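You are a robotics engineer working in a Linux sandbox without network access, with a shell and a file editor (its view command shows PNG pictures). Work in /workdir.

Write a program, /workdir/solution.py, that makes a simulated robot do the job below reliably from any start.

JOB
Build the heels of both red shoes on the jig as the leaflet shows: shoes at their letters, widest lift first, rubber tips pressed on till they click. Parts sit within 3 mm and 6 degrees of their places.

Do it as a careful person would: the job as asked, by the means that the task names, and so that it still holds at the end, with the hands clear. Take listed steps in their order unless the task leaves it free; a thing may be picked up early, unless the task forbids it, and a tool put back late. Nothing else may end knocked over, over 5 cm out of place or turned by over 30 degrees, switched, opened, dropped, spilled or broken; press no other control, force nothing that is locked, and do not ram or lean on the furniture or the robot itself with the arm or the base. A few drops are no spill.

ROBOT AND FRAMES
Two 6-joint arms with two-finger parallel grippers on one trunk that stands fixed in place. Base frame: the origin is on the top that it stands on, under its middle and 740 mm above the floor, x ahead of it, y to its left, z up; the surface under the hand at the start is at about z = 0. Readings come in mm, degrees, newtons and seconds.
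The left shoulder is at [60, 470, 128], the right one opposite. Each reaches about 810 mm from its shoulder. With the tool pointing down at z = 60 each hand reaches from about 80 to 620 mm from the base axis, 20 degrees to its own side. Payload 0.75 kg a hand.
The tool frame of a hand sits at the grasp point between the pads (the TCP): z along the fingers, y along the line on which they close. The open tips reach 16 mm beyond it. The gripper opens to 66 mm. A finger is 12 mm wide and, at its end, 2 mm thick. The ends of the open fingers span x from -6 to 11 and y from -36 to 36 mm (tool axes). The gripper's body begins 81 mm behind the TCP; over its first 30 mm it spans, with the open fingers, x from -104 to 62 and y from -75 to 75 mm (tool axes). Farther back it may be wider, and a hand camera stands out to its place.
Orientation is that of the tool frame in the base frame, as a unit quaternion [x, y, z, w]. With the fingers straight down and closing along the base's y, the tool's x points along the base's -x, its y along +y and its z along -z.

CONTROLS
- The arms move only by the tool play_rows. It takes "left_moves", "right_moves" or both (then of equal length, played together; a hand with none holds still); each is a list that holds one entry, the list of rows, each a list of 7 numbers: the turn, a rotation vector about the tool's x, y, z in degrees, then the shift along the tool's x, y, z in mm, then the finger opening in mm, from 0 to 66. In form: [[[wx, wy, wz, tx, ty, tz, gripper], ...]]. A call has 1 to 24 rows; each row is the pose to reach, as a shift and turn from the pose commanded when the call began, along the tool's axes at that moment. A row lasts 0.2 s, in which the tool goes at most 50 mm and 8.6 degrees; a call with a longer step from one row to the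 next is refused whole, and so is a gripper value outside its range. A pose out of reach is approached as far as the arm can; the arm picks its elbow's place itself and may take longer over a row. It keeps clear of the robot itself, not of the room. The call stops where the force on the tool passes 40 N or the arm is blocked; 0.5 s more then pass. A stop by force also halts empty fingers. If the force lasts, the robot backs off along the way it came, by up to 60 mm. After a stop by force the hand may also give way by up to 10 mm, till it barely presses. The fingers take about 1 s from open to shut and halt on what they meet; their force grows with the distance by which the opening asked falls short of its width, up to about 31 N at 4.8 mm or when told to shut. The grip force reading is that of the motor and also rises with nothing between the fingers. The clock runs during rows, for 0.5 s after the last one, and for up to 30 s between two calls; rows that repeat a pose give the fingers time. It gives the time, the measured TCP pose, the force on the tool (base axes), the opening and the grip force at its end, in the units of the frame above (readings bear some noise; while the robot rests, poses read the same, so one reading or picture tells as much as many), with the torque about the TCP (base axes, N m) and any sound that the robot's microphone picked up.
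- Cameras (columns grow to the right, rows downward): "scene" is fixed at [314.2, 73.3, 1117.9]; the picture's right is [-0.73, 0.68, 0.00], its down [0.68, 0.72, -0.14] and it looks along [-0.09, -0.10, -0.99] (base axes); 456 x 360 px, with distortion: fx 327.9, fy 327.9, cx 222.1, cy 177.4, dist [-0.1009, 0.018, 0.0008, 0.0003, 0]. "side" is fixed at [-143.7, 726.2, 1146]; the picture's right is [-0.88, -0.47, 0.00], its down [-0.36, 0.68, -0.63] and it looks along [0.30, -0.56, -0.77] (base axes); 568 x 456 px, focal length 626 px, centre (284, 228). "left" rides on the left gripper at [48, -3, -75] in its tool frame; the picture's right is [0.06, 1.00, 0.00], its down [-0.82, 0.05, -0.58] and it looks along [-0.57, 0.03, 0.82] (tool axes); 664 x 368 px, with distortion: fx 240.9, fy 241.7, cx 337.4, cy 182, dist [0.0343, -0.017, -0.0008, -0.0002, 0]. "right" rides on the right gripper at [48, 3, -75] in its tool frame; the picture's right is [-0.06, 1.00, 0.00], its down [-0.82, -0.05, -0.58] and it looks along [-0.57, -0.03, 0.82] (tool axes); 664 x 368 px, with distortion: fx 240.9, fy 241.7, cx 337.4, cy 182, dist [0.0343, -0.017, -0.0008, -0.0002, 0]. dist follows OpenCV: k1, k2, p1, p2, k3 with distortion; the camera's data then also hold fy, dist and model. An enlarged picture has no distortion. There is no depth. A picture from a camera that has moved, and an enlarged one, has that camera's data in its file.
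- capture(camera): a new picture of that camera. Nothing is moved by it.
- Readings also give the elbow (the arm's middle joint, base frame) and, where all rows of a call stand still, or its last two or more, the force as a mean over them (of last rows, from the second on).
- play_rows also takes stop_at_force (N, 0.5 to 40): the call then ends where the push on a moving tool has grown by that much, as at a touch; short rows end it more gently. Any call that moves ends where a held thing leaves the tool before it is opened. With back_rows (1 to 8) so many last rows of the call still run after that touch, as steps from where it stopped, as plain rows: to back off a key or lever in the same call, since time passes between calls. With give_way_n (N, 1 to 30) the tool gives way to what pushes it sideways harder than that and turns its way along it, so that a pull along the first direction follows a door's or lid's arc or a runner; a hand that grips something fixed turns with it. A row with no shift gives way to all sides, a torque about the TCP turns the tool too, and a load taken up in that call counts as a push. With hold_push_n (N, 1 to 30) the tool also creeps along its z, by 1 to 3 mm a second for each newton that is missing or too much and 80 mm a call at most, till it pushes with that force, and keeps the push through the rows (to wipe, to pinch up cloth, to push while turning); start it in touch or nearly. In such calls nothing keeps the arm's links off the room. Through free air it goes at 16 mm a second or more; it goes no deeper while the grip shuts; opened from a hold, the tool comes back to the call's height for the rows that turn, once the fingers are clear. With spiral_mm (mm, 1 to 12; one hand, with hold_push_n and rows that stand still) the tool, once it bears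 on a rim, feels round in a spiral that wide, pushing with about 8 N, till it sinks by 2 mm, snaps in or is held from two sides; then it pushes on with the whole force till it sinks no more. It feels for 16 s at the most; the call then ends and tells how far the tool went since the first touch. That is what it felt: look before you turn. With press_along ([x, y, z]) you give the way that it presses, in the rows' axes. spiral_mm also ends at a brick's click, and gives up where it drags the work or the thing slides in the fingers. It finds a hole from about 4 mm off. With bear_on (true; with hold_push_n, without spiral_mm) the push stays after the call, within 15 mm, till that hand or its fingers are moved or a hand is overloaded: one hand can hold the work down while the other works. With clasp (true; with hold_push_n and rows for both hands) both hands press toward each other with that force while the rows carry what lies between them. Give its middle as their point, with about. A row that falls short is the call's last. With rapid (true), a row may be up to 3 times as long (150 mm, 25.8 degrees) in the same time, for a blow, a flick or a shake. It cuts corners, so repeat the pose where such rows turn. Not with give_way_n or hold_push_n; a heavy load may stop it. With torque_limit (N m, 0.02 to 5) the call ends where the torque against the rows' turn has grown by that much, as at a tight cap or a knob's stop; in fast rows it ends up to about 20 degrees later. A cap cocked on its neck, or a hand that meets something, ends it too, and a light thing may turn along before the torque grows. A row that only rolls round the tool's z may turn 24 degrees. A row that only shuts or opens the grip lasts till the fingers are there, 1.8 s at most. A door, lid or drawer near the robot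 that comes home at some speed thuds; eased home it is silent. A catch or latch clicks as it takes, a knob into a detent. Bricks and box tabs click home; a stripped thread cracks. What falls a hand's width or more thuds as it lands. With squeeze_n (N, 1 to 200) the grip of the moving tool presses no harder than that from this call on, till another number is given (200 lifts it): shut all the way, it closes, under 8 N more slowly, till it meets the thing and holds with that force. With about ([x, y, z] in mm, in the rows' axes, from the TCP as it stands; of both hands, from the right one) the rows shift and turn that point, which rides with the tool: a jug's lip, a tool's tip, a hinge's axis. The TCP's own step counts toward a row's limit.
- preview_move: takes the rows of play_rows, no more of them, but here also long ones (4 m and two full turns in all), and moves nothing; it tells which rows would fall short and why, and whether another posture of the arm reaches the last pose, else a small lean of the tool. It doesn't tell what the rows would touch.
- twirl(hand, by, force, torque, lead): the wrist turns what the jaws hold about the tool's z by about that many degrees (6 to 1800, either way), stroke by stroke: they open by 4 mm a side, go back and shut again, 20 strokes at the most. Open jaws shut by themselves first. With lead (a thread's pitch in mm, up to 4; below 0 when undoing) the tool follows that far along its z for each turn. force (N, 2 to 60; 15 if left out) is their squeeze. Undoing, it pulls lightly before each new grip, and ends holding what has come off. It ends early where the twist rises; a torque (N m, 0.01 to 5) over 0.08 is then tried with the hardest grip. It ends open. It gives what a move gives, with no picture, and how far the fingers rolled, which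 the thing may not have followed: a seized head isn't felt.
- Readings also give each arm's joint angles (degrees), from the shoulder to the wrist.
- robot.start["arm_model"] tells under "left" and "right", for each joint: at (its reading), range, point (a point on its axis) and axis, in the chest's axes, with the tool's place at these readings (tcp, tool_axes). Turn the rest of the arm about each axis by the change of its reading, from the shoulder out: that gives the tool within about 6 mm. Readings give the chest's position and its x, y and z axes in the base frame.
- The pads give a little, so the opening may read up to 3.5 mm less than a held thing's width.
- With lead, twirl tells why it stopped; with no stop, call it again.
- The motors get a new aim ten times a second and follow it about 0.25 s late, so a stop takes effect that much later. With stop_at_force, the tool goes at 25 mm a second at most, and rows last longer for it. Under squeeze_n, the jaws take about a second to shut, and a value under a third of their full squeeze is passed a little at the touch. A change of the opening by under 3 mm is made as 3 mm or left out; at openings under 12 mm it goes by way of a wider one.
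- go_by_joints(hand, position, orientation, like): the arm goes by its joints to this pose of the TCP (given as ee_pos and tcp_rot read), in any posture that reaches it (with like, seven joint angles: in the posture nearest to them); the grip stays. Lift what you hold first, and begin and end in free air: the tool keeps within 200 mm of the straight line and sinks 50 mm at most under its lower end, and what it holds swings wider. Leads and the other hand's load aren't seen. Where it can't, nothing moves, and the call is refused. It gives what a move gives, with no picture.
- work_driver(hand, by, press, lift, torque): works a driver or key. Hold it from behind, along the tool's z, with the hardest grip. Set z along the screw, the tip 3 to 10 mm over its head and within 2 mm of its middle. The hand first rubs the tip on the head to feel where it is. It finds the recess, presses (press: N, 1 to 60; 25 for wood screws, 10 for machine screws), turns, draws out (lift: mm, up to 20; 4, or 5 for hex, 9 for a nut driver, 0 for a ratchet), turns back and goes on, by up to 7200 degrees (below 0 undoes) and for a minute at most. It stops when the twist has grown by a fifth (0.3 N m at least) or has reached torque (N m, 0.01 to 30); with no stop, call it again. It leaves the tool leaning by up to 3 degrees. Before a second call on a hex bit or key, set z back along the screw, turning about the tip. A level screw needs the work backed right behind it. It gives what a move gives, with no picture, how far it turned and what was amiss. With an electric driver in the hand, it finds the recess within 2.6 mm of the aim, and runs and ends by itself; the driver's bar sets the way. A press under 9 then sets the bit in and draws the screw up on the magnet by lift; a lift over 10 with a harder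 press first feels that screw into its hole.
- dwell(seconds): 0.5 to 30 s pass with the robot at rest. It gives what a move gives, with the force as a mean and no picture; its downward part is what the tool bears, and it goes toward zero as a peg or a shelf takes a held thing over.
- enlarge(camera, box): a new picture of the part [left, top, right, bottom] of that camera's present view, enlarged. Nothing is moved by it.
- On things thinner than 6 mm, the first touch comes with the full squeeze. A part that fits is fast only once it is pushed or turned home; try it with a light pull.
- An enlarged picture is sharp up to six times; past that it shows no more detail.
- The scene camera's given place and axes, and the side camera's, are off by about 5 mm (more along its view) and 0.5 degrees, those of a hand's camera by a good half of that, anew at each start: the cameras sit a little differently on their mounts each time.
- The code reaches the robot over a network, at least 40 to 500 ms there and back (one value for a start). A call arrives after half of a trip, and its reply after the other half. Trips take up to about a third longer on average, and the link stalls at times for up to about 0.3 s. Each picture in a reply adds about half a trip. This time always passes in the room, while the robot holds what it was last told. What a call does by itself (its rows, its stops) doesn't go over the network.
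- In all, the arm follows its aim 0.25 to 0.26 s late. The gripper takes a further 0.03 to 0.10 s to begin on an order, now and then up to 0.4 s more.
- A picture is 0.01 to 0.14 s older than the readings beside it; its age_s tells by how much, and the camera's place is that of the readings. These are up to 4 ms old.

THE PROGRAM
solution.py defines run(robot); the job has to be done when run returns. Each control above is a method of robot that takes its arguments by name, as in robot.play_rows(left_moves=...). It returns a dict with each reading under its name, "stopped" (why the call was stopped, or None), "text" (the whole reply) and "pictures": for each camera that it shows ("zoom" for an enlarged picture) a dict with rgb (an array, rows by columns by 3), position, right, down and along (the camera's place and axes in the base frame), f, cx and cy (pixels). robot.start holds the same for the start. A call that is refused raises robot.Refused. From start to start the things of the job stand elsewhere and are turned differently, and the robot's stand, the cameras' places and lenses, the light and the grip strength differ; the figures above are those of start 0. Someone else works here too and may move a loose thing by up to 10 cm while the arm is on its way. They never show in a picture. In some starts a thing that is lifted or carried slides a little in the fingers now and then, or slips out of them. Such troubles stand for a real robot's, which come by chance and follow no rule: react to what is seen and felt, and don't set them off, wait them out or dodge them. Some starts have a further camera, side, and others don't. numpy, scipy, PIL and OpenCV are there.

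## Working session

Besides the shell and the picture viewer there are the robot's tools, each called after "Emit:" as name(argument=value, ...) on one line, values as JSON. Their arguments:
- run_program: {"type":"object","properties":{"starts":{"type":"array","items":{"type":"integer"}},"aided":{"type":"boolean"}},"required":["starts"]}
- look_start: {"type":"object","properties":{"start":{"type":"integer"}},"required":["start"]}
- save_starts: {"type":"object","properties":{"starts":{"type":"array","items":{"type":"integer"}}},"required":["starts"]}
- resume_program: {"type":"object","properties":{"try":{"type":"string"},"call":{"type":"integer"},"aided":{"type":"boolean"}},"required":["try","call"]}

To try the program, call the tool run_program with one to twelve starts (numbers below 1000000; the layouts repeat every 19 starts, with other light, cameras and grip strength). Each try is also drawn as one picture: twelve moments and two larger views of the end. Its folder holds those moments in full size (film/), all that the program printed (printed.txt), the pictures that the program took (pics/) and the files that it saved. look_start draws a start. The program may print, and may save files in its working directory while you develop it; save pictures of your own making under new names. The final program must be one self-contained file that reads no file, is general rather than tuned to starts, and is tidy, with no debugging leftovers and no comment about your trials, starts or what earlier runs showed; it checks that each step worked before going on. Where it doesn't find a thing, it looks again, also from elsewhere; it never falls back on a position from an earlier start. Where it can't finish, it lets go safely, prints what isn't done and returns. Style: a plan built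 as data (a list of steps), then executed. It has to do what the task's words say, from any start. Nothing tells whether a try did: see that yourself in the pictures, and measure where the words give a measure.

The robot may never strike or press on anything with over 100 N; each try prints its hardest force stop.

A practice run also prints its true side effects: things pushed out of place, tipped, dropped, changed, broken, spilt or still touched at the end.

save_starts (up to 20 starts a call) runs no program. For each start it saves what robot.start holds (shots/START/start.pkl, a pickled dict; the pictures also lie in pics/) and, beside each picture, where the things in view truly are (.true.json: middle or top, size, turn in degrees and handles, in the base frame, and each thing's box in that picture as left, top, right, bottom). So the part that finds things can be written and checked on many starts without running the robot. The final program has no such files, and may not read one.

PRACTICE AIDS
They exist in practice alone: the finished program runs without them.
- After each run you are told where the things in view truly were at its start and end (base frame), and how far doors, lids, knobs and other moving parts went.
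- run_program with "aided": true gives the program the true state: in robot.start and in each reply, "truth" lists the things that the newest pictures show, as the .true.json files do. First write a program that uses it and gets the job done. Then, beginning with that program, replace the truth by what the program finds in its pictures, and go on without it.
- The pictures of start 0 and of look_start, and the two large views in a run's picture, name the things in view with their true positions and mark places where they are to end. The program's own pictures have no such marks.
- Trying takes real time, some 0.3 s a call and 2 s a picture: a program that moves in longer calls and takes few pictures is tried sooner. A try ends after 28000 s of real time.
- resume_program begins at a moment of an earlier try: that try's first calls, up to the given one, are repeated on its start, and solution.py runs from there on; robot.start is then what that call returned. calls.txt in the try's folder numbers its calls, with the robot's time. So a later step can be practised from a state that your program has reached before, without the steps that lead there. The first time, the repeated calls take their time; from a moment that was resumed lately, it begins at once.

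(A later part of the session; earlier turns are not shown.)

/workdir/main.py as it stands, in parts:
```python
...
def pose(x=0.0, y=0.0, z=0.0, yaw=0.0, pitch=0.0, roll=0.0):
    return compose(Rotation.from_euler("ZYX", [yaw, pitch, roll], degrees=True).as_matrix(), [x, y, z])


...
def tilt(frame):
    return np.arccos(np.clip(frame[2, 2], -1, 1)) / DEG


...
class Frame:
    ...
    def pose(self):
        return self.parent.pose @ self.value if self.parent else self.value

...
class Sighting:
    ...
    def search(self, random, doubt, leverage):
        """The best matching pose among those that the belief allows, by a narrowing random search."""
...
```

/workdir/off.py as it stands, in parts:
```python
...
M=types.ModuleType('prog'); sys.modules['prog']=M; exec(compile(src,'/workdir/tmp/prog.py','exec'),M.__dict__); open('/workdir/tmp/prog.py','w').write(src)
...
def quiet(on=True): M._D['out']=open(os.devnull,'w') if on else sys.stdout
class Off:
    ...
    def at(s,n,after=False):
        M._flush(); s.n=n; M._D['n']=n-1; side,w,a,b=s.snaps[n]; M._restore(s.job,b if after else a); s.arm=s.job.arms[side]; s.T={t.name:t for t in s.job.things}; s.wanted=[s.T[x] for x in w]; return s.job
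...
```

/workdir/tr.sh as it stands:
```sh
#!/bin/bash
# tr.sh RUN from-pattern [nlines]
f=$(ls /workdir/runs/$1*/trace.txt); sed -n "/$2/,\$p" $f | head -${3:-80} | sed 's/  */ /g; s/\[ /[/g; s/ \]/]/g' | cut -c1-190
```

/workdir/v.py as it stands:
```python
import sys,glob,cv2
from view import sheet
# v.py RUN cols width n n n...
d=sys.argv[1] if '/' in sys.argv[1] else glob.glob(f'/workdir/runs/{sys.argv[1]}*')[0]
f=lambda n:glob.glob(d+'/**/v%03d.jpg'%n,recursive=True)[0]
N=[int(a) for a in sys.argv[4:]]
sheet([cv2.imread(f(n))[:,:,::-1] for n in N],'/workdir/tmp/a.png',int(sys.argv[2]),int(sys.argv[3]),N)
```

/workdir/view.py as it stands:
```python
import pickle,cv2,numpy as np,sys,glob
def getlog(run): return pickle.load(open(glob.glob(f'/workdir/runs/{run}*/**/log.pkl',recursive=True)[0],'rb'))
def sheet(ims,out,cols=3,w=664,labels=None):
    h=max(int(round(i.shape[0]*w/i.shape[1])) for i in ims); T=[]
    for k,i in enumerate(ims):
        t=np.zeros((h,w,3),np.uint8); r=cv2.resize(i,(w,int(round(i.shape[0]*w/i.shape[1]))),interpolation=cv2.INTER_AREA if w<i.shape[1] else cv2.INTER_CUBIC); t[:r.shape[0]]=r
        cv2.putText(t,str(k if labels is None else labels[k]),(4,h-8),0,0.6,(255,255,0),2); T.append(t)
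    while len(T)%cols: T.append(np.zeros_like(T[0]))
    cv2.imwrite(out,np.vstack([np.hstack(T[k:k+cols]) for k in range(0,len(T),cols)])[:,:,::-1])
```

```bash
cd /workdir && python v.py 023_start78 2 660 8 9 10 11; ./tr.sh 023_start59 'STEP set the right' 140 | grep -v "^ - " | cut -c1-165 | sed -n '1,20p;62,112p'
```

```text
STEP set the right shoe on the jig call 23
 play right 6 t91 [303.1 -106.6 225.] ypr[0.2 0.6 -1.] trail [-0.7 -4.1 0.4] F [-3.5 -5. -3.2] w 65.9 
PIC 8 right call 25 tool [303.5 -106.1 224.8] ypr[0.1 0.6 -1.] cpu 55
 == hunt False
 play right 5 t99 [266.3 -36.8 223.7] ypr[0.1 0.3 -1.2] trail [1. -4.7 0.6] F [-3.1 -7.5 -3.4] w 65.9 
PIC 9 right call 27 tool [266.7 -36.8 223.6] ypr[-0. 0.3 -1.3] cpu 61
 + right board n81 sup0.65 sur6 col0.24 in room [374. -188.8 -0.1] ypr[-0.7 0. 0.] sd [0.1 0.1 0.2 1.4 1.1 0.4]
 + right shoe n146 sup0.84 sur0 col0.74 in room [363.8 -11.2 46.3] ypr[-145.8 2.6 67.9] sd [0.2 0.3 0.4 1.2 0.6 1.1]
 == hunt True
 == grasp [83.6 8.9 -2.9] ypr[0. -31. -78.]
 play right 63 t125 [311.7 -74.4 131.3] ypr[-174.6 -9.1 -8.2] trail [2.5 -0.6 5.] F [0.1 -0.2 1.8] w 65.9 
PIC 10 right call 31 tool [311. -73.1 131.1] ypr[-174.6 -9.3 -8.3] cpu 72
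 + right shoe n53 sup0.89 sur1 col0.24 in room [364.5 -11.7 46.1] ypr[-145.8 2.4 67.9] sd [0.2 0.2 0.3 1.2 0.9 1.1]
 play right 10 t128 [306.9 -70.1 98.1] ypr[-174.9 -8.7 -8.3] trail [3.4 -0.2 4.7] F [0.8 0.8 2.2] w 65.9 
PIC 11 right call 33 tool [306.4 -68.9 98.2] ypr[-175. -8.9 -8.3] cpu 72
 + right shoe n41 sup0.95 sur0 col0.24 in room [364.5 -11.7 46.3] ypr[-145.8 2.3 67.9] sd [0.2 0.2 0.2 1.1 0.7 1.]
 play right 13 t132 [298.9 -63.5 51.1] ypr[-174.8 -9. -8.5] trail [4.8 0.5 5.9] F [0.3 0.1 2.4] w 65.9 
 play right 3 t134 [298.4 -62.8 49.3] ypr[-174.7 -9. -8.5] trail [4.6 1. 5.7] F [0.2 0.5 1.2] w 65.9 
 == advance -0.5 miss [0.6 0.9 -0.5]
PIC 12 right call 36 tool [297.9 -61.5 49.1] ypr[-174.9 -9.1 -8.5] cpu 73
 play right 6 t224 [353.5 -98.7 117.4] ypr[2.1 -12.3 -11.5] trail [-2.5 2.4 2.1] F [-0.2 -0.1 -0.6] w 54.1 
 == advance 0.7 miss [0.8 -1. 0.7]
PIC 21 right call 72 tool [353.7 -98.6 117.6] ypr[2. -12.2 -11.5] cpu 83
 + right shoe n75 sup0.97 sur0 col0.46 in hand [-58.9 -3.2 7.4] ypr[-0.3 12.6 11.1] sd [0.1 0.1 0.2 0.5 0.5 0.6]
 play right 7 t227 [353.5 -97.5 107.6] ypr[1.7 -12.5 -11.2] trail [-2.5 3.6 9.2] F [-1.8 0.5 7.1] w 53.9 
 play right 3 t228 [351.7 -95.3 102.3] ypr[1.7 -12.5 -11.] trail [-4.2 5.8 9.9] F [-3.1 -1.1 8.4] w 53.8 
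 == advance 2.5 miss [-1. 2.4 2.5]
PIC 22 right call 75 tool [352.1 -95.2 102.3] ypr[1.7 -12.5 -10.9] cpu 83
 + right shoe n75 sup0.97 sur9 col0.47 in hand [-58.8 -3.2 7.8] ypr[-0.4 12.9 10.6] sd [0.1 0.1 0.2 0.5 0.5 0.6]
 play right 1 t230 [354.9 -97. 98.8] ypr[1.6 -12.6 -11.1] trail [-1. 4.1 6.4] F [-0.7 0.5 1.] w 65.8 
 play right 11 t233 [357.4 -97.8 159.4] ypr[1.8 -12.5 -11.7] trail [-1.5 1.6 -10.3] F [0.6 1.1 -3.2] w 65.8 
 play right 11 t236 [283. -123.9 177.9] ypr[-1.2 -5.3 -1.] trail [2.5 -0.8 -1.3] F [2.6 5. 2.] w 65.8 
PIC 23 right call 79 tool [283.4 -123.6 177.8] ypr[-1.3 -5.4 -0.9] cpu 84
 + right shoe n139 sup0.96 sur1 col0.59 in right board [-83.2 89.1 96.5] ypr[-0.6 -0. -0.8] sd [0.2 0.1 0.1 0.3 0.4 0.4]
 play right 10 t239 [276.9 -168.3 180.5] ypr[-1.7 -5.2 -0.4] trail [-1.7 2.3 0.7] F [1. 3.9 0.7] w 65.8 
PIC 24 right call 81 tool [277.1 -167.8 180.4] ypr[-1.8 -5.2 -0.5] cpu 85
 + right shoe n117 sup0.94 sur1 col0.45 in right board [-83.2 89.2 96.5] ypr[-0.5 -0. -0.9] sd [0.2 0.1 0.1 0.2 0.3 0.3]
SETBACK the right shoe does not sit on the jig call 81
 play right 1 t241 [276.7 -168.6 180.7] ypr[-1.9 -5.2 -0.5] trail [-1.7 2.1 0.5] F [2.3 3.6 1.5] w 65.8 
STEP set the right shoe on the jig call 82
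 == grasp [58. 3.6 2.] ypr[0. -12. 0.]
 play right 18 t246 [338.6 -94.5 168.5] ypr[-1.2 -12.5 -0.5] trail [-2.1 3.4 6.5] F [-0.3 0.2 2.4] w 65.8 
PIC 25 right call 84 tool [339.1 -94.6 168.2] ypr[-1.3 -12.4 -0.6] cpu 85
 + right shoe n107 sup0.98 sur6 col0.45 in right board [-84.2 87.6 98.] ypr[-0.5 -0.2 -0.6] sd [0.2 0.1 0.1 0.4 0.4 0.6]
 play right 10 t250 [343.5 -97.8 130.4] ypr[-1.2 -11.9 -0.7] trail [-1.6 3. 5.9] F [0. 1.6 2.2] w 65.8 
PIC 26 right call 86 tool [343.9 -97.7 130.2] ypr[-1.3 -11.9 -0.7] cpu 87
 + right shoe n114 sup0.96 sur4 col0.45 in right board [-84.2 87.6 98.] ypr[-0.5 -0.1 -0.5] sd [0.1 0.1 0.1 0.4 0.4 0.6]
 play right 10 t253 [349.6 -97.3 99.8] ypr[-0.9 -12.1 -1.1] trail [-1.9 3.3 6.2] F [0.5 0.6 2.] w 65.8 
 == advance 0.3 miss [-0.6 -0.1 0.2]
PIC 27 right call 88 tool [350. -96.8 99.8] ypr[-0.9 -12. -1.] cpu 87
 + right shoe n80 sup0.99 sur5 col0.44 in right board [-84.1 87.6 97.9] ypr[-0.5 -0.1 -0.4] sd [0.1 0.1 0.1 0.4 0.4 0.5]
 play right 1 t256 [349.2 -97.8 97.3] ypr[-1. -11.8 -1.2] trail [-2. 3.1 4.1] F [0. 2.8 6.2] w 51.0 
SETBACK the right shoe is not in the fingers call 90
 play right 12 t259 [351. -98.3 176.3] ypr[-1.2 -12.4 -0.5] trail [0. 0. 0.] F [-0.7 -0.8 -2.7] w 14.1 stopped in row 12 (right hand): the held thing left the tool; 
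 play right 3 t261 [348.9 -103.6 195.5] ypr[-1.6 -11.6 -2.] trail [3.1 -3.7 -8.7] F [0. -1.3 -2.2] w 0.0 
 play right 1 t262 [348.5 -103.4 198.1] ypr[-1.4 -11.5 -2.] trail [2.7 -3.5 -6.1] F [-0.2 -0.2 -1.9] w 65.9 
STEP set the right shoe on the jig call 92
 play right 5 t264 [305.7 -102.5 214.7] ypr[-0.2 0.6 -1.8] trail [0.5 1.1 -9.1] F [-0.3 0.9 -3.9] w 65.9 
PIC 28 right call 94 tool [304.9 -102.2 214.5] ypr[-0.2 0.8 -1.7] cpu 88
 + right shoe n140 sup0.80 sur5 col0.56 in room [286.4 -99.3 114.7] ypr[-2.1 5.9 -2.] sd [0.3 0.2 0.2 1.2 1. 0.6]
 == hunt True
 == grasp [58. 3.6 2.] ypr[0. -12. 0.]
 play right 11 t276 [338.2 -95. 174.3] ypr[-1.8 -6. -2.1] trail [-1.9 2.7 3.6] F [-0.9 -0.8 1.4] w 65.9 
PIC 29 right call 96 tool [338.6 -94.9 174.2] ypr[-1.9 -5.9 -2.1] cpu 98
 + right shoe n114 sup0.94 sur0 col0.45 in room [286.2 -99.1 114.5] ypr[-2. 5.9 -1.9] sd [0.2 0.1 0.2 1.2 1. 0.5]
 play right 10 t280 [340.9 -96.3 143.2] ypr[-1.7 -5.9 -2.] trail [-2.5 3. 5.] F [-1. -0.7 1.2] w 65.9 
PIC 30 right call 98 tool [341. -96.2 142.8] ypr[-1.8 -5.9 -2.1] cpu 98
 + right shoe n115 sup0.90 sur2 col0.45 in room [286.2 -99.1 114.7] ypr[-2. 6. -1.8] sd [0.1 0.1 0.2 1.2 1. 0.4]
 play right 10 t284 [346.3 -97.7 110.3] ypr[-1.8 -5.7 -2.1] trail [-1.1 3.1 5.4] F [-1. -0.1 1.5] w 65.9 
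 == advance 0.2 miss [1.3 -0.2 0.4]
PIC 31 right call 100 tool [346.7 -97.7 110.1] ypr[-1.9 -5.7 -2.1] cpu 99
```

View /workdir/tmp/a.png

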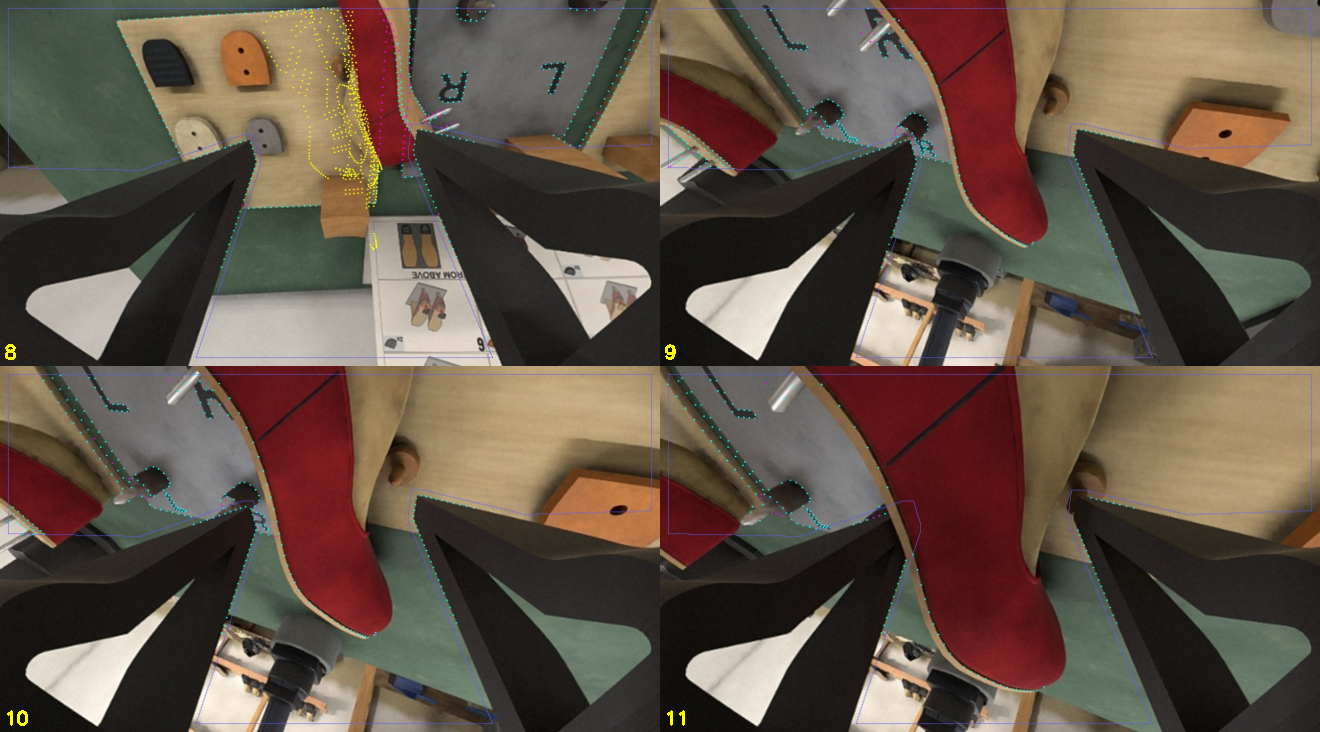

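```bash
cd /workdir && cat > t45.py <<'E'
"advance shortfalls followed by a grip (picks)"
import sys,glob,re,numpy as np
P={'shoe':[], 'part':[]}
for f in sorted(sum((glob.glob(f'runs/{r}*/trace.txt') for r in sys.argv[1:]),[])):
    L=open(f).read().split('\n'); w=66; step=''
    for i,l in enumerate(L):
        if l.startswith('STEP'): step=l
        m=re.search(r' w ([\d.]+)',l)
        if m and 'play' in l: w=float(m[1])
        if '== advance' in l and w>60:
            s=float(l.split()[2]); P['shoe' if 'set the' in step else 'part'].append(s)
            if abs(s)>2.2: print(f[5:-10],step[5:45],l)
for k,v in P.items(): print(k,len(v),np.percentile(v,[0,5,50,95,100]))
E
python t45.py 021 022 023; python v.py 023_start62 3 440 6 8 9 10 11 12; ./tr.sh 023_start62 'STEP find the things on the right' 60 | grep -v "play\|lift\|tip" | cut -c1-150
```

```text
021_start24 put the rubber tip on the right shoe cal  == advance -3.2 miss [-0.9 -1.  -3.7]
023_start62 put the rubber tip on the right shoe cal  == advance -3.5 miss [ 1.9 -0.4 -3. ]
023_start75 put the grey lift on the right shoe call  == advance -2.5 miss [-1.7 -1.1 -3.3]
023_start75 put the rubber tip on the right shoe cal  == advance -10.8 miss [  0.6   1.5 -11.9]
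023_start78 set the right shoe on the jig call 23  == advance 12.0 miss [ 2.2 -2.7 11.5]
023_start81 put the brown lift on the right shoe cal  == advance -2.6 miss [-3.4 -1.2 -4. ]
shoe 65 [-1.7  -1.18 -0.2   0.78 12.  ]
part 295 [-10.8  -1.5  -0.1   0.7   0.8]
STEP find the things on the right call 13
PIC 4 right call 15 tool [231.1 -53. 229.4] ypr[-0. -3.2 -0.2] cpu 19
 + jig n218 sup0.95 sur1 col0.18 in room [330.2 74.5 0.2] ypr[-0. 0. 0.] sd [0.1 0.1 0.5 3.2 1.7 0.4]
PIC 5 right call 17 tool [248.6 -203.3 229.1] ypr[0.2 -3. -0.] cpu 23
 + right board n82 sup0.82 sur2 col0.09 in room [374.6 -189.2 0.1] ypr[3.5 0.1 0.] sd [0.1 0.1 0.3 3.2 1.7 0.5]
PIC 6 right call 19 tool [290. -133.3 226.8] ypr[3.4 -0. -0.2] cpu 27
 + right board n87 sup0.67 sur7 col0.05 in room [376.9 -189.4 0.2] ypr[3.7 0.1 0.] sd [0.1 0.1 0.3 2.5 1.6 0.4]
 - left board n19 sup0.42 sur2 col0.02
 - right shoe n148 sup0.16 sur17 col0.14
 - right shoe n148 sup0.24 sur10 col0.29
PIC 7 right call 21 tool [305.8 -247.5 189.3] ypr[3.5 0.2 0.2] cpu 29
 - jig n55 sup0.53 sur1 col-0.01
 + right board n67 sup0.81 sur1 col0.10 in room [376.5 -189.5 0.3] ypr[3.7 0.1 0.] sd [0.1 0.1 0.2 2.4 1.6 0.4]
 == hunt True
 == hunt True
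 == hunt True
 == hunt True
 == hunt True
STEP set the right shoe on the jig call 23
PIC 8 right call 25 tool [297.9 -108.2 223.2] ypr[0.2 0.3 -1.1] cpu 43
 - left board n23 sup0.48 sur3 col0.03
 - right shoe n132 sup0.28 sur2 col0.25
 - right shoe n117 sup0.28 sur6 col0.22
 - right shoe n119 sup0.34 sur8 col0.19
 + right shoe n107 sup0.69 sur11 col0.33 in room [451.3 -110.3 127.7] ypr[-0.3 28.5 -0.8] sd [0.3 0.2 0.3 1.9 1.3 1.4]
 == hunt True
```

View /workdir/tmp/a.png

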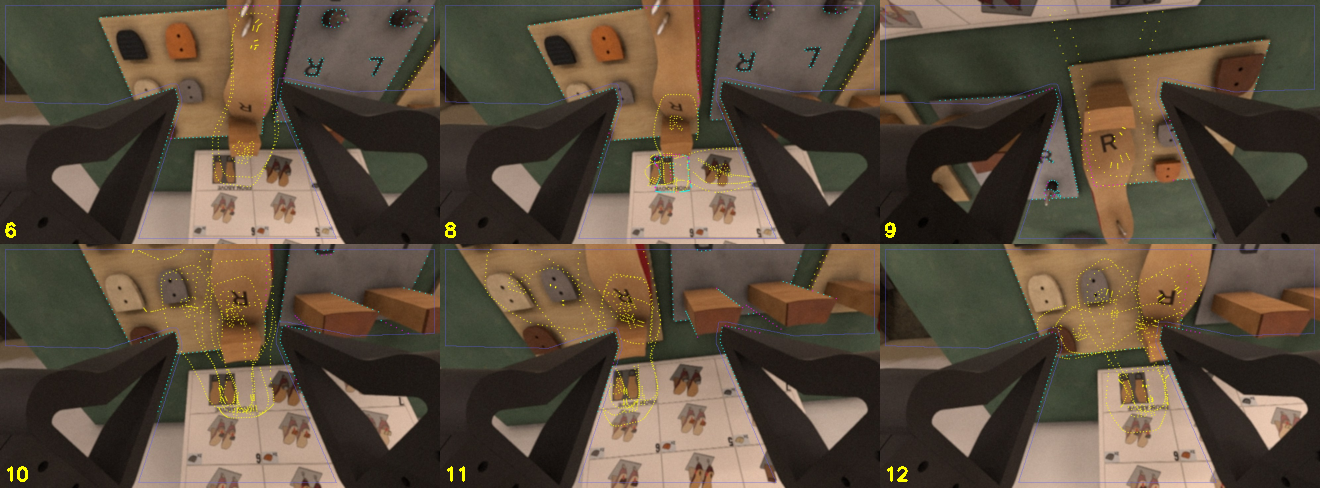

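```bash
cd /workdir && ./tr.sh 023_start62 'STEP set the right' 90 | grep -v "play\|^ - " | cut -c1-150 | head -36; echo; sed 's/  */ /g; s/\[ /[/g; s/ \]/]/g' runs/023_start75/trace.txt | grep -B22 -A28 SETBACK | grep -v "^ - \|board\|jig n" | cut -c1-160; cat t30.py
```

```text
STEP set the right shoe on the jig call 23
PIC 8 right call 25 tool [297.9 -108.2 223.2] ypr[0.2 0.3 -1.1] cpu 43
 + right shoe n107 sup0.69 sur11 col0.33 in room [451.3 -110.3 127.7] ypr[-0.3 28.5 -0.8] sd [0.3 0.2 0.3 1.9 1.3 1.4]
 == hunt True
 == grasp [58. 3.6 2.] ypr[180. 36. 0.]
PIC 9 right call 29 tool [492.3 -104.8 162.2] ypr[-179.6 6.7 1.] cpu 56
 + right board n64 sup0.66 sur24 col-0.01 in room [377.1 -191.1 0.2] ypr[3.6 0. 0.] sd [0.1 0.1 0.2 1.3 1.1 0.4]
SETBACK the right shoe is not where it was call 29
STEP set the right shoe on the jig call 31
PIC 10 right call 35 tool [384.7 -115.6 219.2] ypr[-0.2 0.4 -1.] cpu 58
 == hunt False
PIC 11 right call 37 tool [384.7 -46.9 227.1] ypr[-0.7 -2.2 2.7] cpu 65
 == hunt False
PIC 12 right call 39 tool [378.4 -182.3 221.9] ypr[-0.3 0. -0.5] cpu 72
 == hunt False
PIC 13 right call 41 tool [203.5 -66.8 224.9] ypr[-0.2 -0.7 -0.4] cpu 78
 + right board n77 sup0.88 sur18 col0.00 in room [377.1 -190.7 0.1] ypr[3.6 0.1 -0.] sd [0.1 0.1 0.2 1.3 1.1 0.4]
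 + right shoe n148 sup0.74 sur1 col0.53 in room [246. -108.6 93.8] ypr[10.5 26.8 25.] sd [0.4 0.2 0.2 1.4 1.2 1.]
 == hunt True
 == grasp [58. 3.6 2.] ypr[0. -12. 0.]
PIC 14 right call 43 tool [317.3 -124.3 128.7] ypr[4.9 15.5 22.8] cpu 83
 + right shoe n115 sup0.92 sur3 col0.15 in room [246.5 -108.1 91.7] ypr[10.2 26.3 24.5] sd [0.2 0.2 0.2 1.1 1. 0.8]
PIC 15 right call 45 tool [307. -106.5 96.6] ypr[5.6 15.5 22.4] cpu 84
 + right shoe n114 sup0.92 sur0 col0.15 in room [246.4 -107.9 91.6] ypr[10.2 26.3 24.4] sd [0.1 0.1 0.1 1. 1. 0.8]
 == advance 0.5 miss [1.9 0.6 0.2]
PIC 16 right call 47 tool [301.3 -94.7 68.2] ypr[4.6 15.9 22.3] cpu 84
 + right shoe n102 sup0.95 sur1 col0.15 in room [246.4 -107.9 91.6] ypr[10.2 26.4 24.5] sd [0.1 0.1 0.1 1. 1. 0.7]
PIC 17 right call 50 tool [300.7 -94.5 140.3] ypr[4.7 16. 22.4] cpu 85
 + right shoe n99 sup0.90 sur2 col0.23 in hand [-59.6 -4.4 10.4] ypr[0.5 11.6 -0.] sd [0.2 0.1 0.2 0.5 0.5 0.6]
PIC 18 right call 53 tool [214.3 -81.6 168.5] ypr[-0.6 -11.1 -0.2] cpu 85
 + right shoe n95 sup0.96 sur1 col0.31 in hand [-59.5 -4.4 10.8] ypr[0.5 11.9 -0.] sd [0.2 0.1 0.2 0.5 0.5 0.6]
 + jig n131 sup0.87 sur2 col0.06 in room [333.5 75.4 0.3] ypr[0.3 0. -0.] sd [0.1 0.1 0.2 1.1 1.1 0.3]
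PIC 19 right call 56 tool [312.8 25.2 155.4] ypr[-0.1 -11.4 -0.5] cpu 86
 + right shoe n94 sup0.96 sur1 col0.32 in hand [-59.3 -4.3 11.] ypr[0.5 12.1 0.] sd [0.2 0.1 0.2 0.5 0.5 0.6]
PIC 20 right call 58 tool [311.9 27.1 146.6] ypr[-0.1 -12.4 0.7] cpu 86
 + right shoe n94 sup0.93 sur1 col0.30 in hand [-59.2 -4.4 11.1] ypr[0.5 12.3 0.2] sd [0.2 0.1 0.2 0.5 0.5 0.6]

PIC 112 right call 295 tool [256.6 18.9 166.9] ypr[0.1 -19.3 -0.4] cpu 137
 + right rubber tip n71 sup0.83 sur2 col0.56 in hand [-9.7 -0.5 -15.4] ypr[-0.2 19.3 -0.1] sd [0.3 0.3 0.3 0.6 0.6 0.6]
 + right shoe n86 sup0.98 sur0 col0.26 in jig [-83.2 -52.8 110.8] ypr[-0.2 -0.3 -0.3] sd [0.1 0.1 0. 0.1 0.1 0.1]
 play right 5 t583 [257.9 21. 161.3] ypr[-0.7 -20.2 0.3] trail [-0.6 3.1 5.9] F [0.2 5.1 9.5] w 39.3 
 play right 3 t584 [257.9 19.9 161.1] ypr[-0.8 -20.4 0.6] trail [-0.6 2. 7.7] F [0.6 5.2 11.3] w 39.3 
 == advance 2.6 miss [1.8 0.6 2.6]
PIC 113 right call 298 tool [257.7 20.6 161.5] ypr[-0.9 -20.4 0.6] cpu 137
 + right rubber tip n71 sup0.85 sur1 col0.57 in hand [-9.8 -0.4 -15.3] ypr[-0.1 19.4 -0.1] sd [0.3 0.3 0.3 0.6 0.6 0.6]
 play right 1 t590 [258.3 20.7 160.9] ypr[-0.5 -20.6 0.8] trail [-0.3 3.3 7.5] F [1. 5.1 1.9] w 66.0 
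 play right 7 t592 [259.1 22.3 184.9] ypr[-0.7 -20.7 0.9] trail [-2.4 0.4 -0.8] F [-2.5 -9. -2.4] w 66.0 
PIC 114 right call 301 tool [259.1 22.4 185.3] ypr[-0.8 -20.7 1.] cpu 140
 + right shoe n89 sup0.97 sur31 col0.24 in jig [-83.2 -52.9 110.9] ypr[-0.2 -0.3 -0.3] sd [0.1 0.1 0. 0.1 0.1 0.1]
 + right rubber tip n85 sup0.94 sur6 col0.63 WIDE5 in right shoe [2.4 0.6 32.5] ypr[-0. -0.2 -12.4] sd [0.4 0.3 0.3 0.3 0.2 0.3]
 play right 7 t595 [255.4 -24. 184.9] ypr[-0.1 -20.5 -1.3] trail [-2. 3.1 -7.4] F [3. 8.6 1.4] w 66.0 
PIC 115 right call 303 tool [255.5 -23.8 185.3] ypr[-0.3 -20.5 -1.3] cpu 142
 + right shoe n75 sup0.96 sur0 col0.19 WIDE5 in jig [-85. -51.3 113.3] ypr[-0.4 -0.1 -0.5] sd [0.3 0.3 0.1 1.1 0.3 1.]
 + right rubber tip n80 sup0.78 sur4 col0.60 in right shoe [2.4 0.5 32.4] ypr[0. -0.2 -12.4] sd [0.3 0.2 0.2 0.3 0.2 0.3]
SETBACK the right rubber tip does not sit on the pins call 303
 play right 1 t597 [254.8 -23. 186.1] ypr[0.1 -20.5 -1.2] trail [-1.9 2.8 -7.4] F [0.8 8.4 1.] w 66.0 
STEP put the rubber tip on the right shoe call 304
 play right 15 t601 [240.6 34.7 208.6] ypr[4.6 -23.3 -8.] trail [-2.3 1.5 1.3] F [-0.4 2.3 2.7] w 66.0 
PIC 116 right call 306 tool [240.8 35. 209.] ypr[4.5 -23.3 -7.9] cpu 143
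 + right rubber tip n83 sup0.86 sur0 col0.72 in right shoe [2.7 0.2 32.6] ypr[0.2 -0.1 -12.4] sd [0.3 0.3 0.3 0.4 0.3 0.5]
 play right 10 t605 [252.3 27.1 175.9] ypr[4.6 -19.9 -13.5] trail [-2.1 1.9 0.2] F [-2.5 -9.5 -1.9] w 66.0 
PIC 117 right call 308 tool [252.1 27.4 176.3] ypr[4.4 -20. -13.5] cpu 144
 + right rubber tip n84 sup0.88 sur2 col0.70 in right shoe [2.9 0.4 32.1] ypr[0.3 -0.3 -12.6] sd [0.3 0.2 0.2 0.3 0.2 0.3]
 play right 6 t607 [259.4 26. 151.8] ypr[5. -19.6 -15.] trail [-1.2 3.9 -11.4] F [3.3 12.5 1.8] w 66.0 
 == advance -10.8 miss [0.6 1.5 -11.9]
PIC 118 right call 310 tool [259.3 25.7 152.3] ypr[4.8 -19.7 -15.] cpu 144
 + right rubber tip n83 sup0.83 sur1 col0.67 in right shoe [2.8 0.5 32.] ypr[0.3 -0.3 -12.6] sd [0.2 0.2 0.2 0.2 0.1 0.3]
 play right 1 t610 [259. 26.1 153.8] ypr[4.7 -19.7 -14.5] trail [-1.6 3.6 -9.4] F [2.1 12.9 2.3] w 39.4 
 play right 8 t612 [260.7 26.3 180.8] ypr[4.8 -20.8 -12.5] trail [-0.7 1.6 -11.8] F [1.3 5. 0.1] w 39.4 
PIC 119 right call 313 tool [261.1 26.9 180.8] ypr[4.7 -20.9 -12.3] cpu 146
 + right rubber tip n67 sup0.78 sur15 col0.48 in hand [-8.3 -0.4 -8.9] ypr[1.6 19.7 2.5] sd [0.4 0.3 0.4 0.6 0.6 0.6]
 play right 11 t617 [254.9 17. 174.7] ypr[-1.7 -19.9 -1.9] trail [-2.8 1.1 0.1] F [-0.9 -6. -0.3] w 39.4 
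PIC 120 right call 315 tool [254.5 17.2 175.] ypr[-1.9 -20. -1.9] cpu 148
 + right rubber tip n67 sup0.82 sur0 col0.48 in hand [-8.2 -0.4 -9.1] ypr[1.5 19.6 2.4] sd [0.3 0.3 0.3 0.6 0.6 0.5]
 + right shoe n74 sup0.97 sur3 col0.16 in jig [-83.5 -52.5 111.6] ypr[-0.1 -0.2 -0.2] sd [0.1 0.1 0.1 0.2 0.1 0.3]
 play right 10 t622 [258.6 19.8 165.1] ypr[-1.2 -19.7 -1.7] trail [-0.9 1.2 4.4] F [-0.3 0.9 1.9] w 39.4 
PIC 121 right call 317 tool [258.4 19.8 165.4] ypr[-1.3 -19.7 -1.8] cpu 150
 + right rubber tip n67 sup0.82 sur0 col0.43 in hand [-8.2 -0.4 -9.1] ypr[1.6 19.5 2.5] sd [0.3 0.3 0.3 0.6 0.6 0.5]
 + right shoe n82 sup0.99 sur3 col0.17 in jig [-83.3 -52.5 111.3] ypr[-0.1 -0.2 -0.2] sd [0.1 0.1 0.1 0.2 0.1 0.3]
 play right 10 t626 [254.8 19.5 158.9] ypr[-1.3 -19.8 -2.5] trail [-2.9 1.1 2.5] F [-2.2 -7. -0.5] w 39.4 
PIC 122 right call 319 tool [254.8 19.8 159.2] ypr[-1.4 -19.8 -2.4] cpu 152
 + right rubber tip n67 sup0.82 sur0 col0.46 in hand [-8.2 -0.3 -9.2] ypr[1.6 19.3 2.5] sd [0.3 0.3 0.3 0.6 0.6 0.5]
"hunts on the recorded survey pictures"
from off import *
import time
quiet(); np.set_printoptions(precision=1,suppress=True,linewidth=200)
for d in sorted(sum((glob.glob(f'/workdir/runs/{r}*') for r in sys.argv[1:]),[])):
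    O=Off(d[14:]); line=[]; t0=time.time()
    for side in ('left','right'):
        n=[n for n,(s,w,a,b) in O.snaps.items() if w==[side+' board'] and n<12][-1]
        O.picture(n); j=O.job; T=O.truth(n) or []
        for k in M.PARTS: j.parts[side,k].found=False
        for k in M.PARTS:
            p=j.parts[side,k]; sup=[]
            acc=M.Sighting.accept
            M.Sighting.accept=lambda s,f:(sup.append(f.support),acc(s,f)); ok=j.hunt_part(side,p); M.Sighting.accept=acc
            c=p.pose[:3,3]+[0,0,4]; e=min([np.linalg.norm(c-t['centre']) for t in T if k.split()[0] in t['name']] or [0])
            line.append('%.2f'%sup[0]+'(%.0f!)'%e*int(e>16) if ok else 'MISS-'+k[:5])
    print(d[14:],*line,'%.0fs'%(time.time()-t0),flush=True)
```

```bash
cd /workdir && cat > t46.py <<'E'
"held part at its last look before release vs. the look after"
import sys,glob,pickle,numpy as np
from off import *
quiet(); np.set_printoptions(precision=1,suppress=True,linewidth=200)
rows=[]
for d in sorted(sum((glob.glob(f'/workdir/runs/{r}*') for r in sys.argv[1:]),[])):
    O=Off(d[14:]); S=O.snaps; ns=sorted(S)
    for n,m in zip(ns,ns[1:]):
        side=S[n][0]; load=S[n][3]['arms'][side][4]
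        if load and 'shoe' not in load and not S[m][2]['arms'][side][4]:
            O.at(n,True); p=O.T[load]; b,own=p.place; a=np.linalg.inv(b.pose@own)@p.pose
            O.at(m,True); c=np.linalg.inv(b.pose@own)@p.pose
            rows.append((load,d[14:],n,a[:3,3],M.tilt(a),c[:3,3],M.tilt(c)))
pickle.dump(rows,open('tmp/rel.pkl','wb'))
T=[r for r in rows if 'tip' in r[0]]
for r in sorted(T,key=lambda r:-r[3][2])[:16]: print(r[0],r[1],r[2],r[3],'%.1f'%r[4],'->',r[5],'%.1f'%r[6])
A=np.array([r[3] for r in T]); print(len(T),'tips: mean',A.mean(0),'sd',A.std(0))
print('bad tips'); 
for r in T:
    if r[6]>6: print(r[0],r[1],r[2],r[3],'%.1f'%r[4],'->',r[5],'%.1f'%r[6])
L=[r for r in rows if 'tip' not in r[0]]; A=np.array([r[3] for r in L]); print(len(L),'lifts: mean',A.mean(0),'sd',A.std(0),'max',abs(A).max(0))
for r in L:
    if r[6]>7 or r[5][2]>3: print(r[0],r[1],r[2],r[3],'%.1f'%r[4],'->',r[5],'%.1f'%r[6])
E
python t46.py 021 022 023
```

```text
right rubber tip 023_start75 125 [0.8 0.2 7.9] 0.1 -> [0.  0.  2.4] 0.0
right rubber tip 021_start24 117 [1.8 2.3 4.7] 0.8 -> [0.  0.  2.4] 0.0
right rubber tip 023_start75 113 [1.9 1.2 4.4] 1.0 -> [0.  0.  2.4] 0.0
right rubber tip 022_start70 106 [ 3.2 -0.1  3.8] 0.7 -> [-0.   0.   2.4] 0.0
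right rubber tip 023_start59 137 [ 1.5 -0.   3.7] 0.2 -> [ 0.  -0.   2.4] 0.0
right rubber tip 023_start62 114 [3.  1.5 3.7] 0.4 -> [ 0.  -0.   2.4] 0.0
right rubber tip 021_start37 105 [ 1.2 -0.1  3.7] 0.6 -> [0.  0.  2.4] 0.0
left rubber tip 023_start74 125 [ 2.8 -0.1  3.6] 0.6 -> [0.  0.  2.4] 0.0
right rubber tip 022_start67 108 [0.6 0.2 3.5] 0.4 -> [ 0.  -0.   2.4] 0.0
right rubber tip 023_start68 130 [ 1.1 -0.1  3.1] 0.2 -> [-0.  -0.   2.4] 0.0
left rubber tip 022_start60 124 [ 0.2 -0.3  3. ] 0.0 -> [0.  0.  2.4] 0.0
left rubber tip 022_start64 125 [ 0.2 -0.1  3. ] 0.2 -> [ 0.  -0.   2.4] 0.0
right rubber tip 021_start21 123 [1.3 0.8 2.9] 0.1 -> [0.  0.  2.4] 0.0
right rubber tip 023_start81 117 [0.1 0.3 2.7] 0.1 -> [-0.   0.   2.4] 0.0
left rubber tip 022_start71 124 [ 0.6 -0.   2.7] 0.8 -> [0.  0.  2.4] 0.0
right rubber tip 023_start58 116 [-0.   1.3  2.6] 0.3 -> [0.  0.  2.4] 0.0
63 tips: mean [0.5 0.1 2.2] sd [0.8 0.6 1.1]
bad tips
232 lifts: mean [ 0.2  0.  12.1] sd [0.3 0.5 7.2] max [ 1.4  1.3 23.7]
```

```bash
cd /workdir && for r in 022_start70 023_start74 023_start62; do echo "## $r"; sed 's/  */ /g; s/\[ /[/g; s/ \]/]/g' runs/$r/trace.txt | grep -B36 "SETBACK.*tip" | grep -v "^ - \|board\|jig n\|shoe n" | cut -c1-130 | sed 's/ sd .*//; s/ cpu.*//' | head -17; done
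```

```text
## 022_start70
 play right 7 t540 [262.3 -347.5 31.9] ypr[-0.1 0.5 -0.] trail [2. 1.5 3.4] F [-0.4 0.5 1.9] w 65.4 
 == advance 0.0 miss [0.4 0. 0.]
PIC 101 right call 275 tool [262.4 -347.1 31.8] ypr[-0.1 0.6 0.]
 + right rubber tip n78 sup0.90 sur1 col0.74 in room [252. -347.6 15.5] ypr[-0.1 -0.5 -0.3]
 play right 1 t542 [263.5 -347.9 31.6] ypr[0.1 0.2 -0.1] trail [3.1 1.3 3.1] F [0.6 0.8 5.9] w 37.6 
 play right 8 t545 [264.2 -347.6 66.2] ypr[0. 0.3 -0.2] trail [-2.6 -1.4 -3.4] F [-0.7 0.4 -2.9] w 37.6 
PIC 102 right call 278 tool [264.5 -347.5 66.2] ypr[0.1 0.4 -0.2]
 + right rubber tip n62 sup0.87 sur6 col0.67 in hand [-10. -0.4 -17.6] ypr[-0.8 -3.2 -1.7]
 play right 27 t552 [254.2 -30.3 178.6] ypr[0.8 2.9 0.8] trail [-1.5 0.6 3.4] F [-0.3 0.9 1.8] w 37.6 
PIC 103 right call 281 tool [254.6 -30.4 178.1] ypr[0.8 3. 0.8]
 + right rubber tip n59 sup0.86 sur2 col0.44 in hand [-9.7 -0.4 -18.] ypr[-0.9 -3.7 -2.]
 play right 10 t556 [254.7 -30.8 166.7] ypr[0.3 3.5 2.1] trail [-2.6 1.3 2.9] F [0.1 0.9 0.7] w 39.5 
PIC 104 right call 283 tool [255.2 -30.7 166.7] ypr[0.3 3.6 2.1]
 + right rubber tip n63 sup0.90 sur26 col0.47 in hand [-10.6 -0.4 -16.6] ypr[-1. -2.1 -1.9]
 play right 10 t560 [256.7 -31.8 166.8] ypr[0.6 2.4 1.6] trail [-2.1 0.8 3.7] F [0.3 0.4 2.7] w 39.5 
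PIC 105 right call 285 tool [256.8 -31.7 166.5] ypr[0.5 2.3 1.8]
 + right rubber tip n62 sup0.90 sur5 col0.47 in hand [-10.9 -0.4 -16.1] ypr[-0.8 -1.3 -1.7]
## 023_start74
 + left rubber tip n79 sup0.92 sur0 col0.78 in room [426.4 353.5 14.1] ypr[3. -0.3 -0.1]
 play left 7 t707 [435.9 355.1 31.5] ypr[3. 0. 0.2] trail [3. -0.5 4.5] F [1.5 -0.4 2.6] w 65.6 
 == advance 0.4 miss [-0.1 1.1 0.4]
PIC 120 left call 328 tool [435.8 354.7 31.4] ypr[3. 0. 0.3]
 + left rubber tip n80 sup0.90 sur0 col0.77 in room [426.4 353.5 14.2] ypr[3. -0.3 -0.1]
 play left 1 t710 [435.8 355.3 31.3] ypr[3. 0. 0.2] trail [2.8 -0.3 4.2] F [0.7 -0.9 4.3] w 37.7 
 play left 8 t712 [435.3 355.6 64.2] ypr[2.9 0.1 0.3] trail [-3.9 0.8 -9.] F [0.3 -0.4 -4.4] w 37.7 
PIC 121 left call 331 tool [435.4 355.3 64.5] ypr[2.9 0.2 0.4]
 + left rubber tip n64 sup0.86 sur12 col0.72 in hand [-8. 0. -19.2] ypr[-0. -3.1 -0.1]
 play left 29 t720 [258.6 24.8 177.9] ypr[-0.2 2.4 1.] trail [-1. -0.9 -1.3] F [-0.2 1.1 0.5] w 37.7 
PIC 122 left call 334 tool [258.6 24.2 177.8] ypr[-0.1 2.4 1.]
 + left rubber tip n64 sup0.84 sur1 col0.62 in hand [-7.9 0. -19.5] ypr[-0. -3.2 -0.]
 play left 10 t726 [259.7 25. 169.4] ypr[0. 3. -0.4] trail [-1.1 -1.3 -0.9] F [0. -1.9 3.1] w 39.4 
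PIC 123 left call 336 tool [259.5 25.1 169.2] ypr[-0. 3. -0.3]
 + left rubber tip n65 sup0.89 sur28 col0.62 in hand [-8.8 0. -18.] ypr[0. -1.5 0.1]
 play left 10 t729 [259.9 25.9 168.] ypr[0.1 1.5 -0.2] trail [-1.2 -1. -0.5] F [0.4 -0.8 2.5] w 39.4 
PIC 124 left call 338 tool [260.2 25.5 168.2] ypr[0.2 1.6 -0.2]
## 023_start62
 == advance 0.1 miss [0.6 0.3 0.4]
PIC 109 right call 290 tool [303.6 -290.1 33.1] ypr[2.9 -19.3 -0.2]
 + right rubber tip n84 sup0.87 sur1 col0.31 in room [298.2 -291. 15.3] ypr[3.2 -0.4 -0.2]
 play right 1 t653 [303.9 -291.1 32.5] ypr[2.8 -19.6 -0.1] trail [2.1 3. 3.7] F [1. 1.6 2.] w 38.2 
 play right 8 t656 [303.6 -291.6 67.3] ypr[2.8 -19.5 -0.1] trail [-3.8 -2. -5.1] F [-0.9 -0.6 -2.5] w 38.2 
PIC 110 right call 293 tool [304. -291.8 67.3] ypr[2.7 -19.4 -0.1]
 + right rubber tip n67 sup0.73 sur1 col0.11 in hand [-10.6 0. -14.9] ypr[1.7 18.7 1.2]
 play right 27 t664 [251.8 24.8 178.6] ypr[-0.7 -18.5 -1.4] trail [-3.1 1.5 2.8] F [0.2 2. 2.2] w 38.2 
PIC 111 right call 296 tool [252.2 24.7 178.5] ypr[-0.6 -18.5 -1.3]
 + right rubber tip n66 sup0.71 sur0 col0.15 WIDE5 in hand [-10.2 -0.1 -15.7] ypr[1.1 18.2 0.6]
 play right 10 t669 [254.3 22.6 168.9] ypr[-0.5 -18.3 -0.4] trail [-4.2 1. 3.4] F [-1.9 -2.9 1.3] w 39.5 
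PIC 112 right call 298 tool [254.7 22.5 168.1] ypr[-0.5 -18.3 -0.6]
 + right rubber tip n70 sup0.70 sur9 col0.15 in hand [-10.7 -0.3 -14.7] ypr[0.5 18.6 -0.3]
 play right 10 t673 [256.4 23. 169.3] ypr[-0.6 -18.8 0.7] trail [-3.9 0.7 5.2] F [0. 1.3 2.5] w 39.5 
PIC 113 right call 300 tool [256.9 23. 169.] ypr[-0.6 -18.8 0.7]
 + right rubber tip n69 sup0.72 sur2 col0.16 in hand [-10.9 -0.3 -14.3] ypr[0.6 19. -0.2]
 play right 5 t677 [258.4 23.8 161.6] ypr[-0.6 -19. 0.5] trail [-1.9 1.4 6.3] F [-0.8 0.4 3.8] w 39.5 
```

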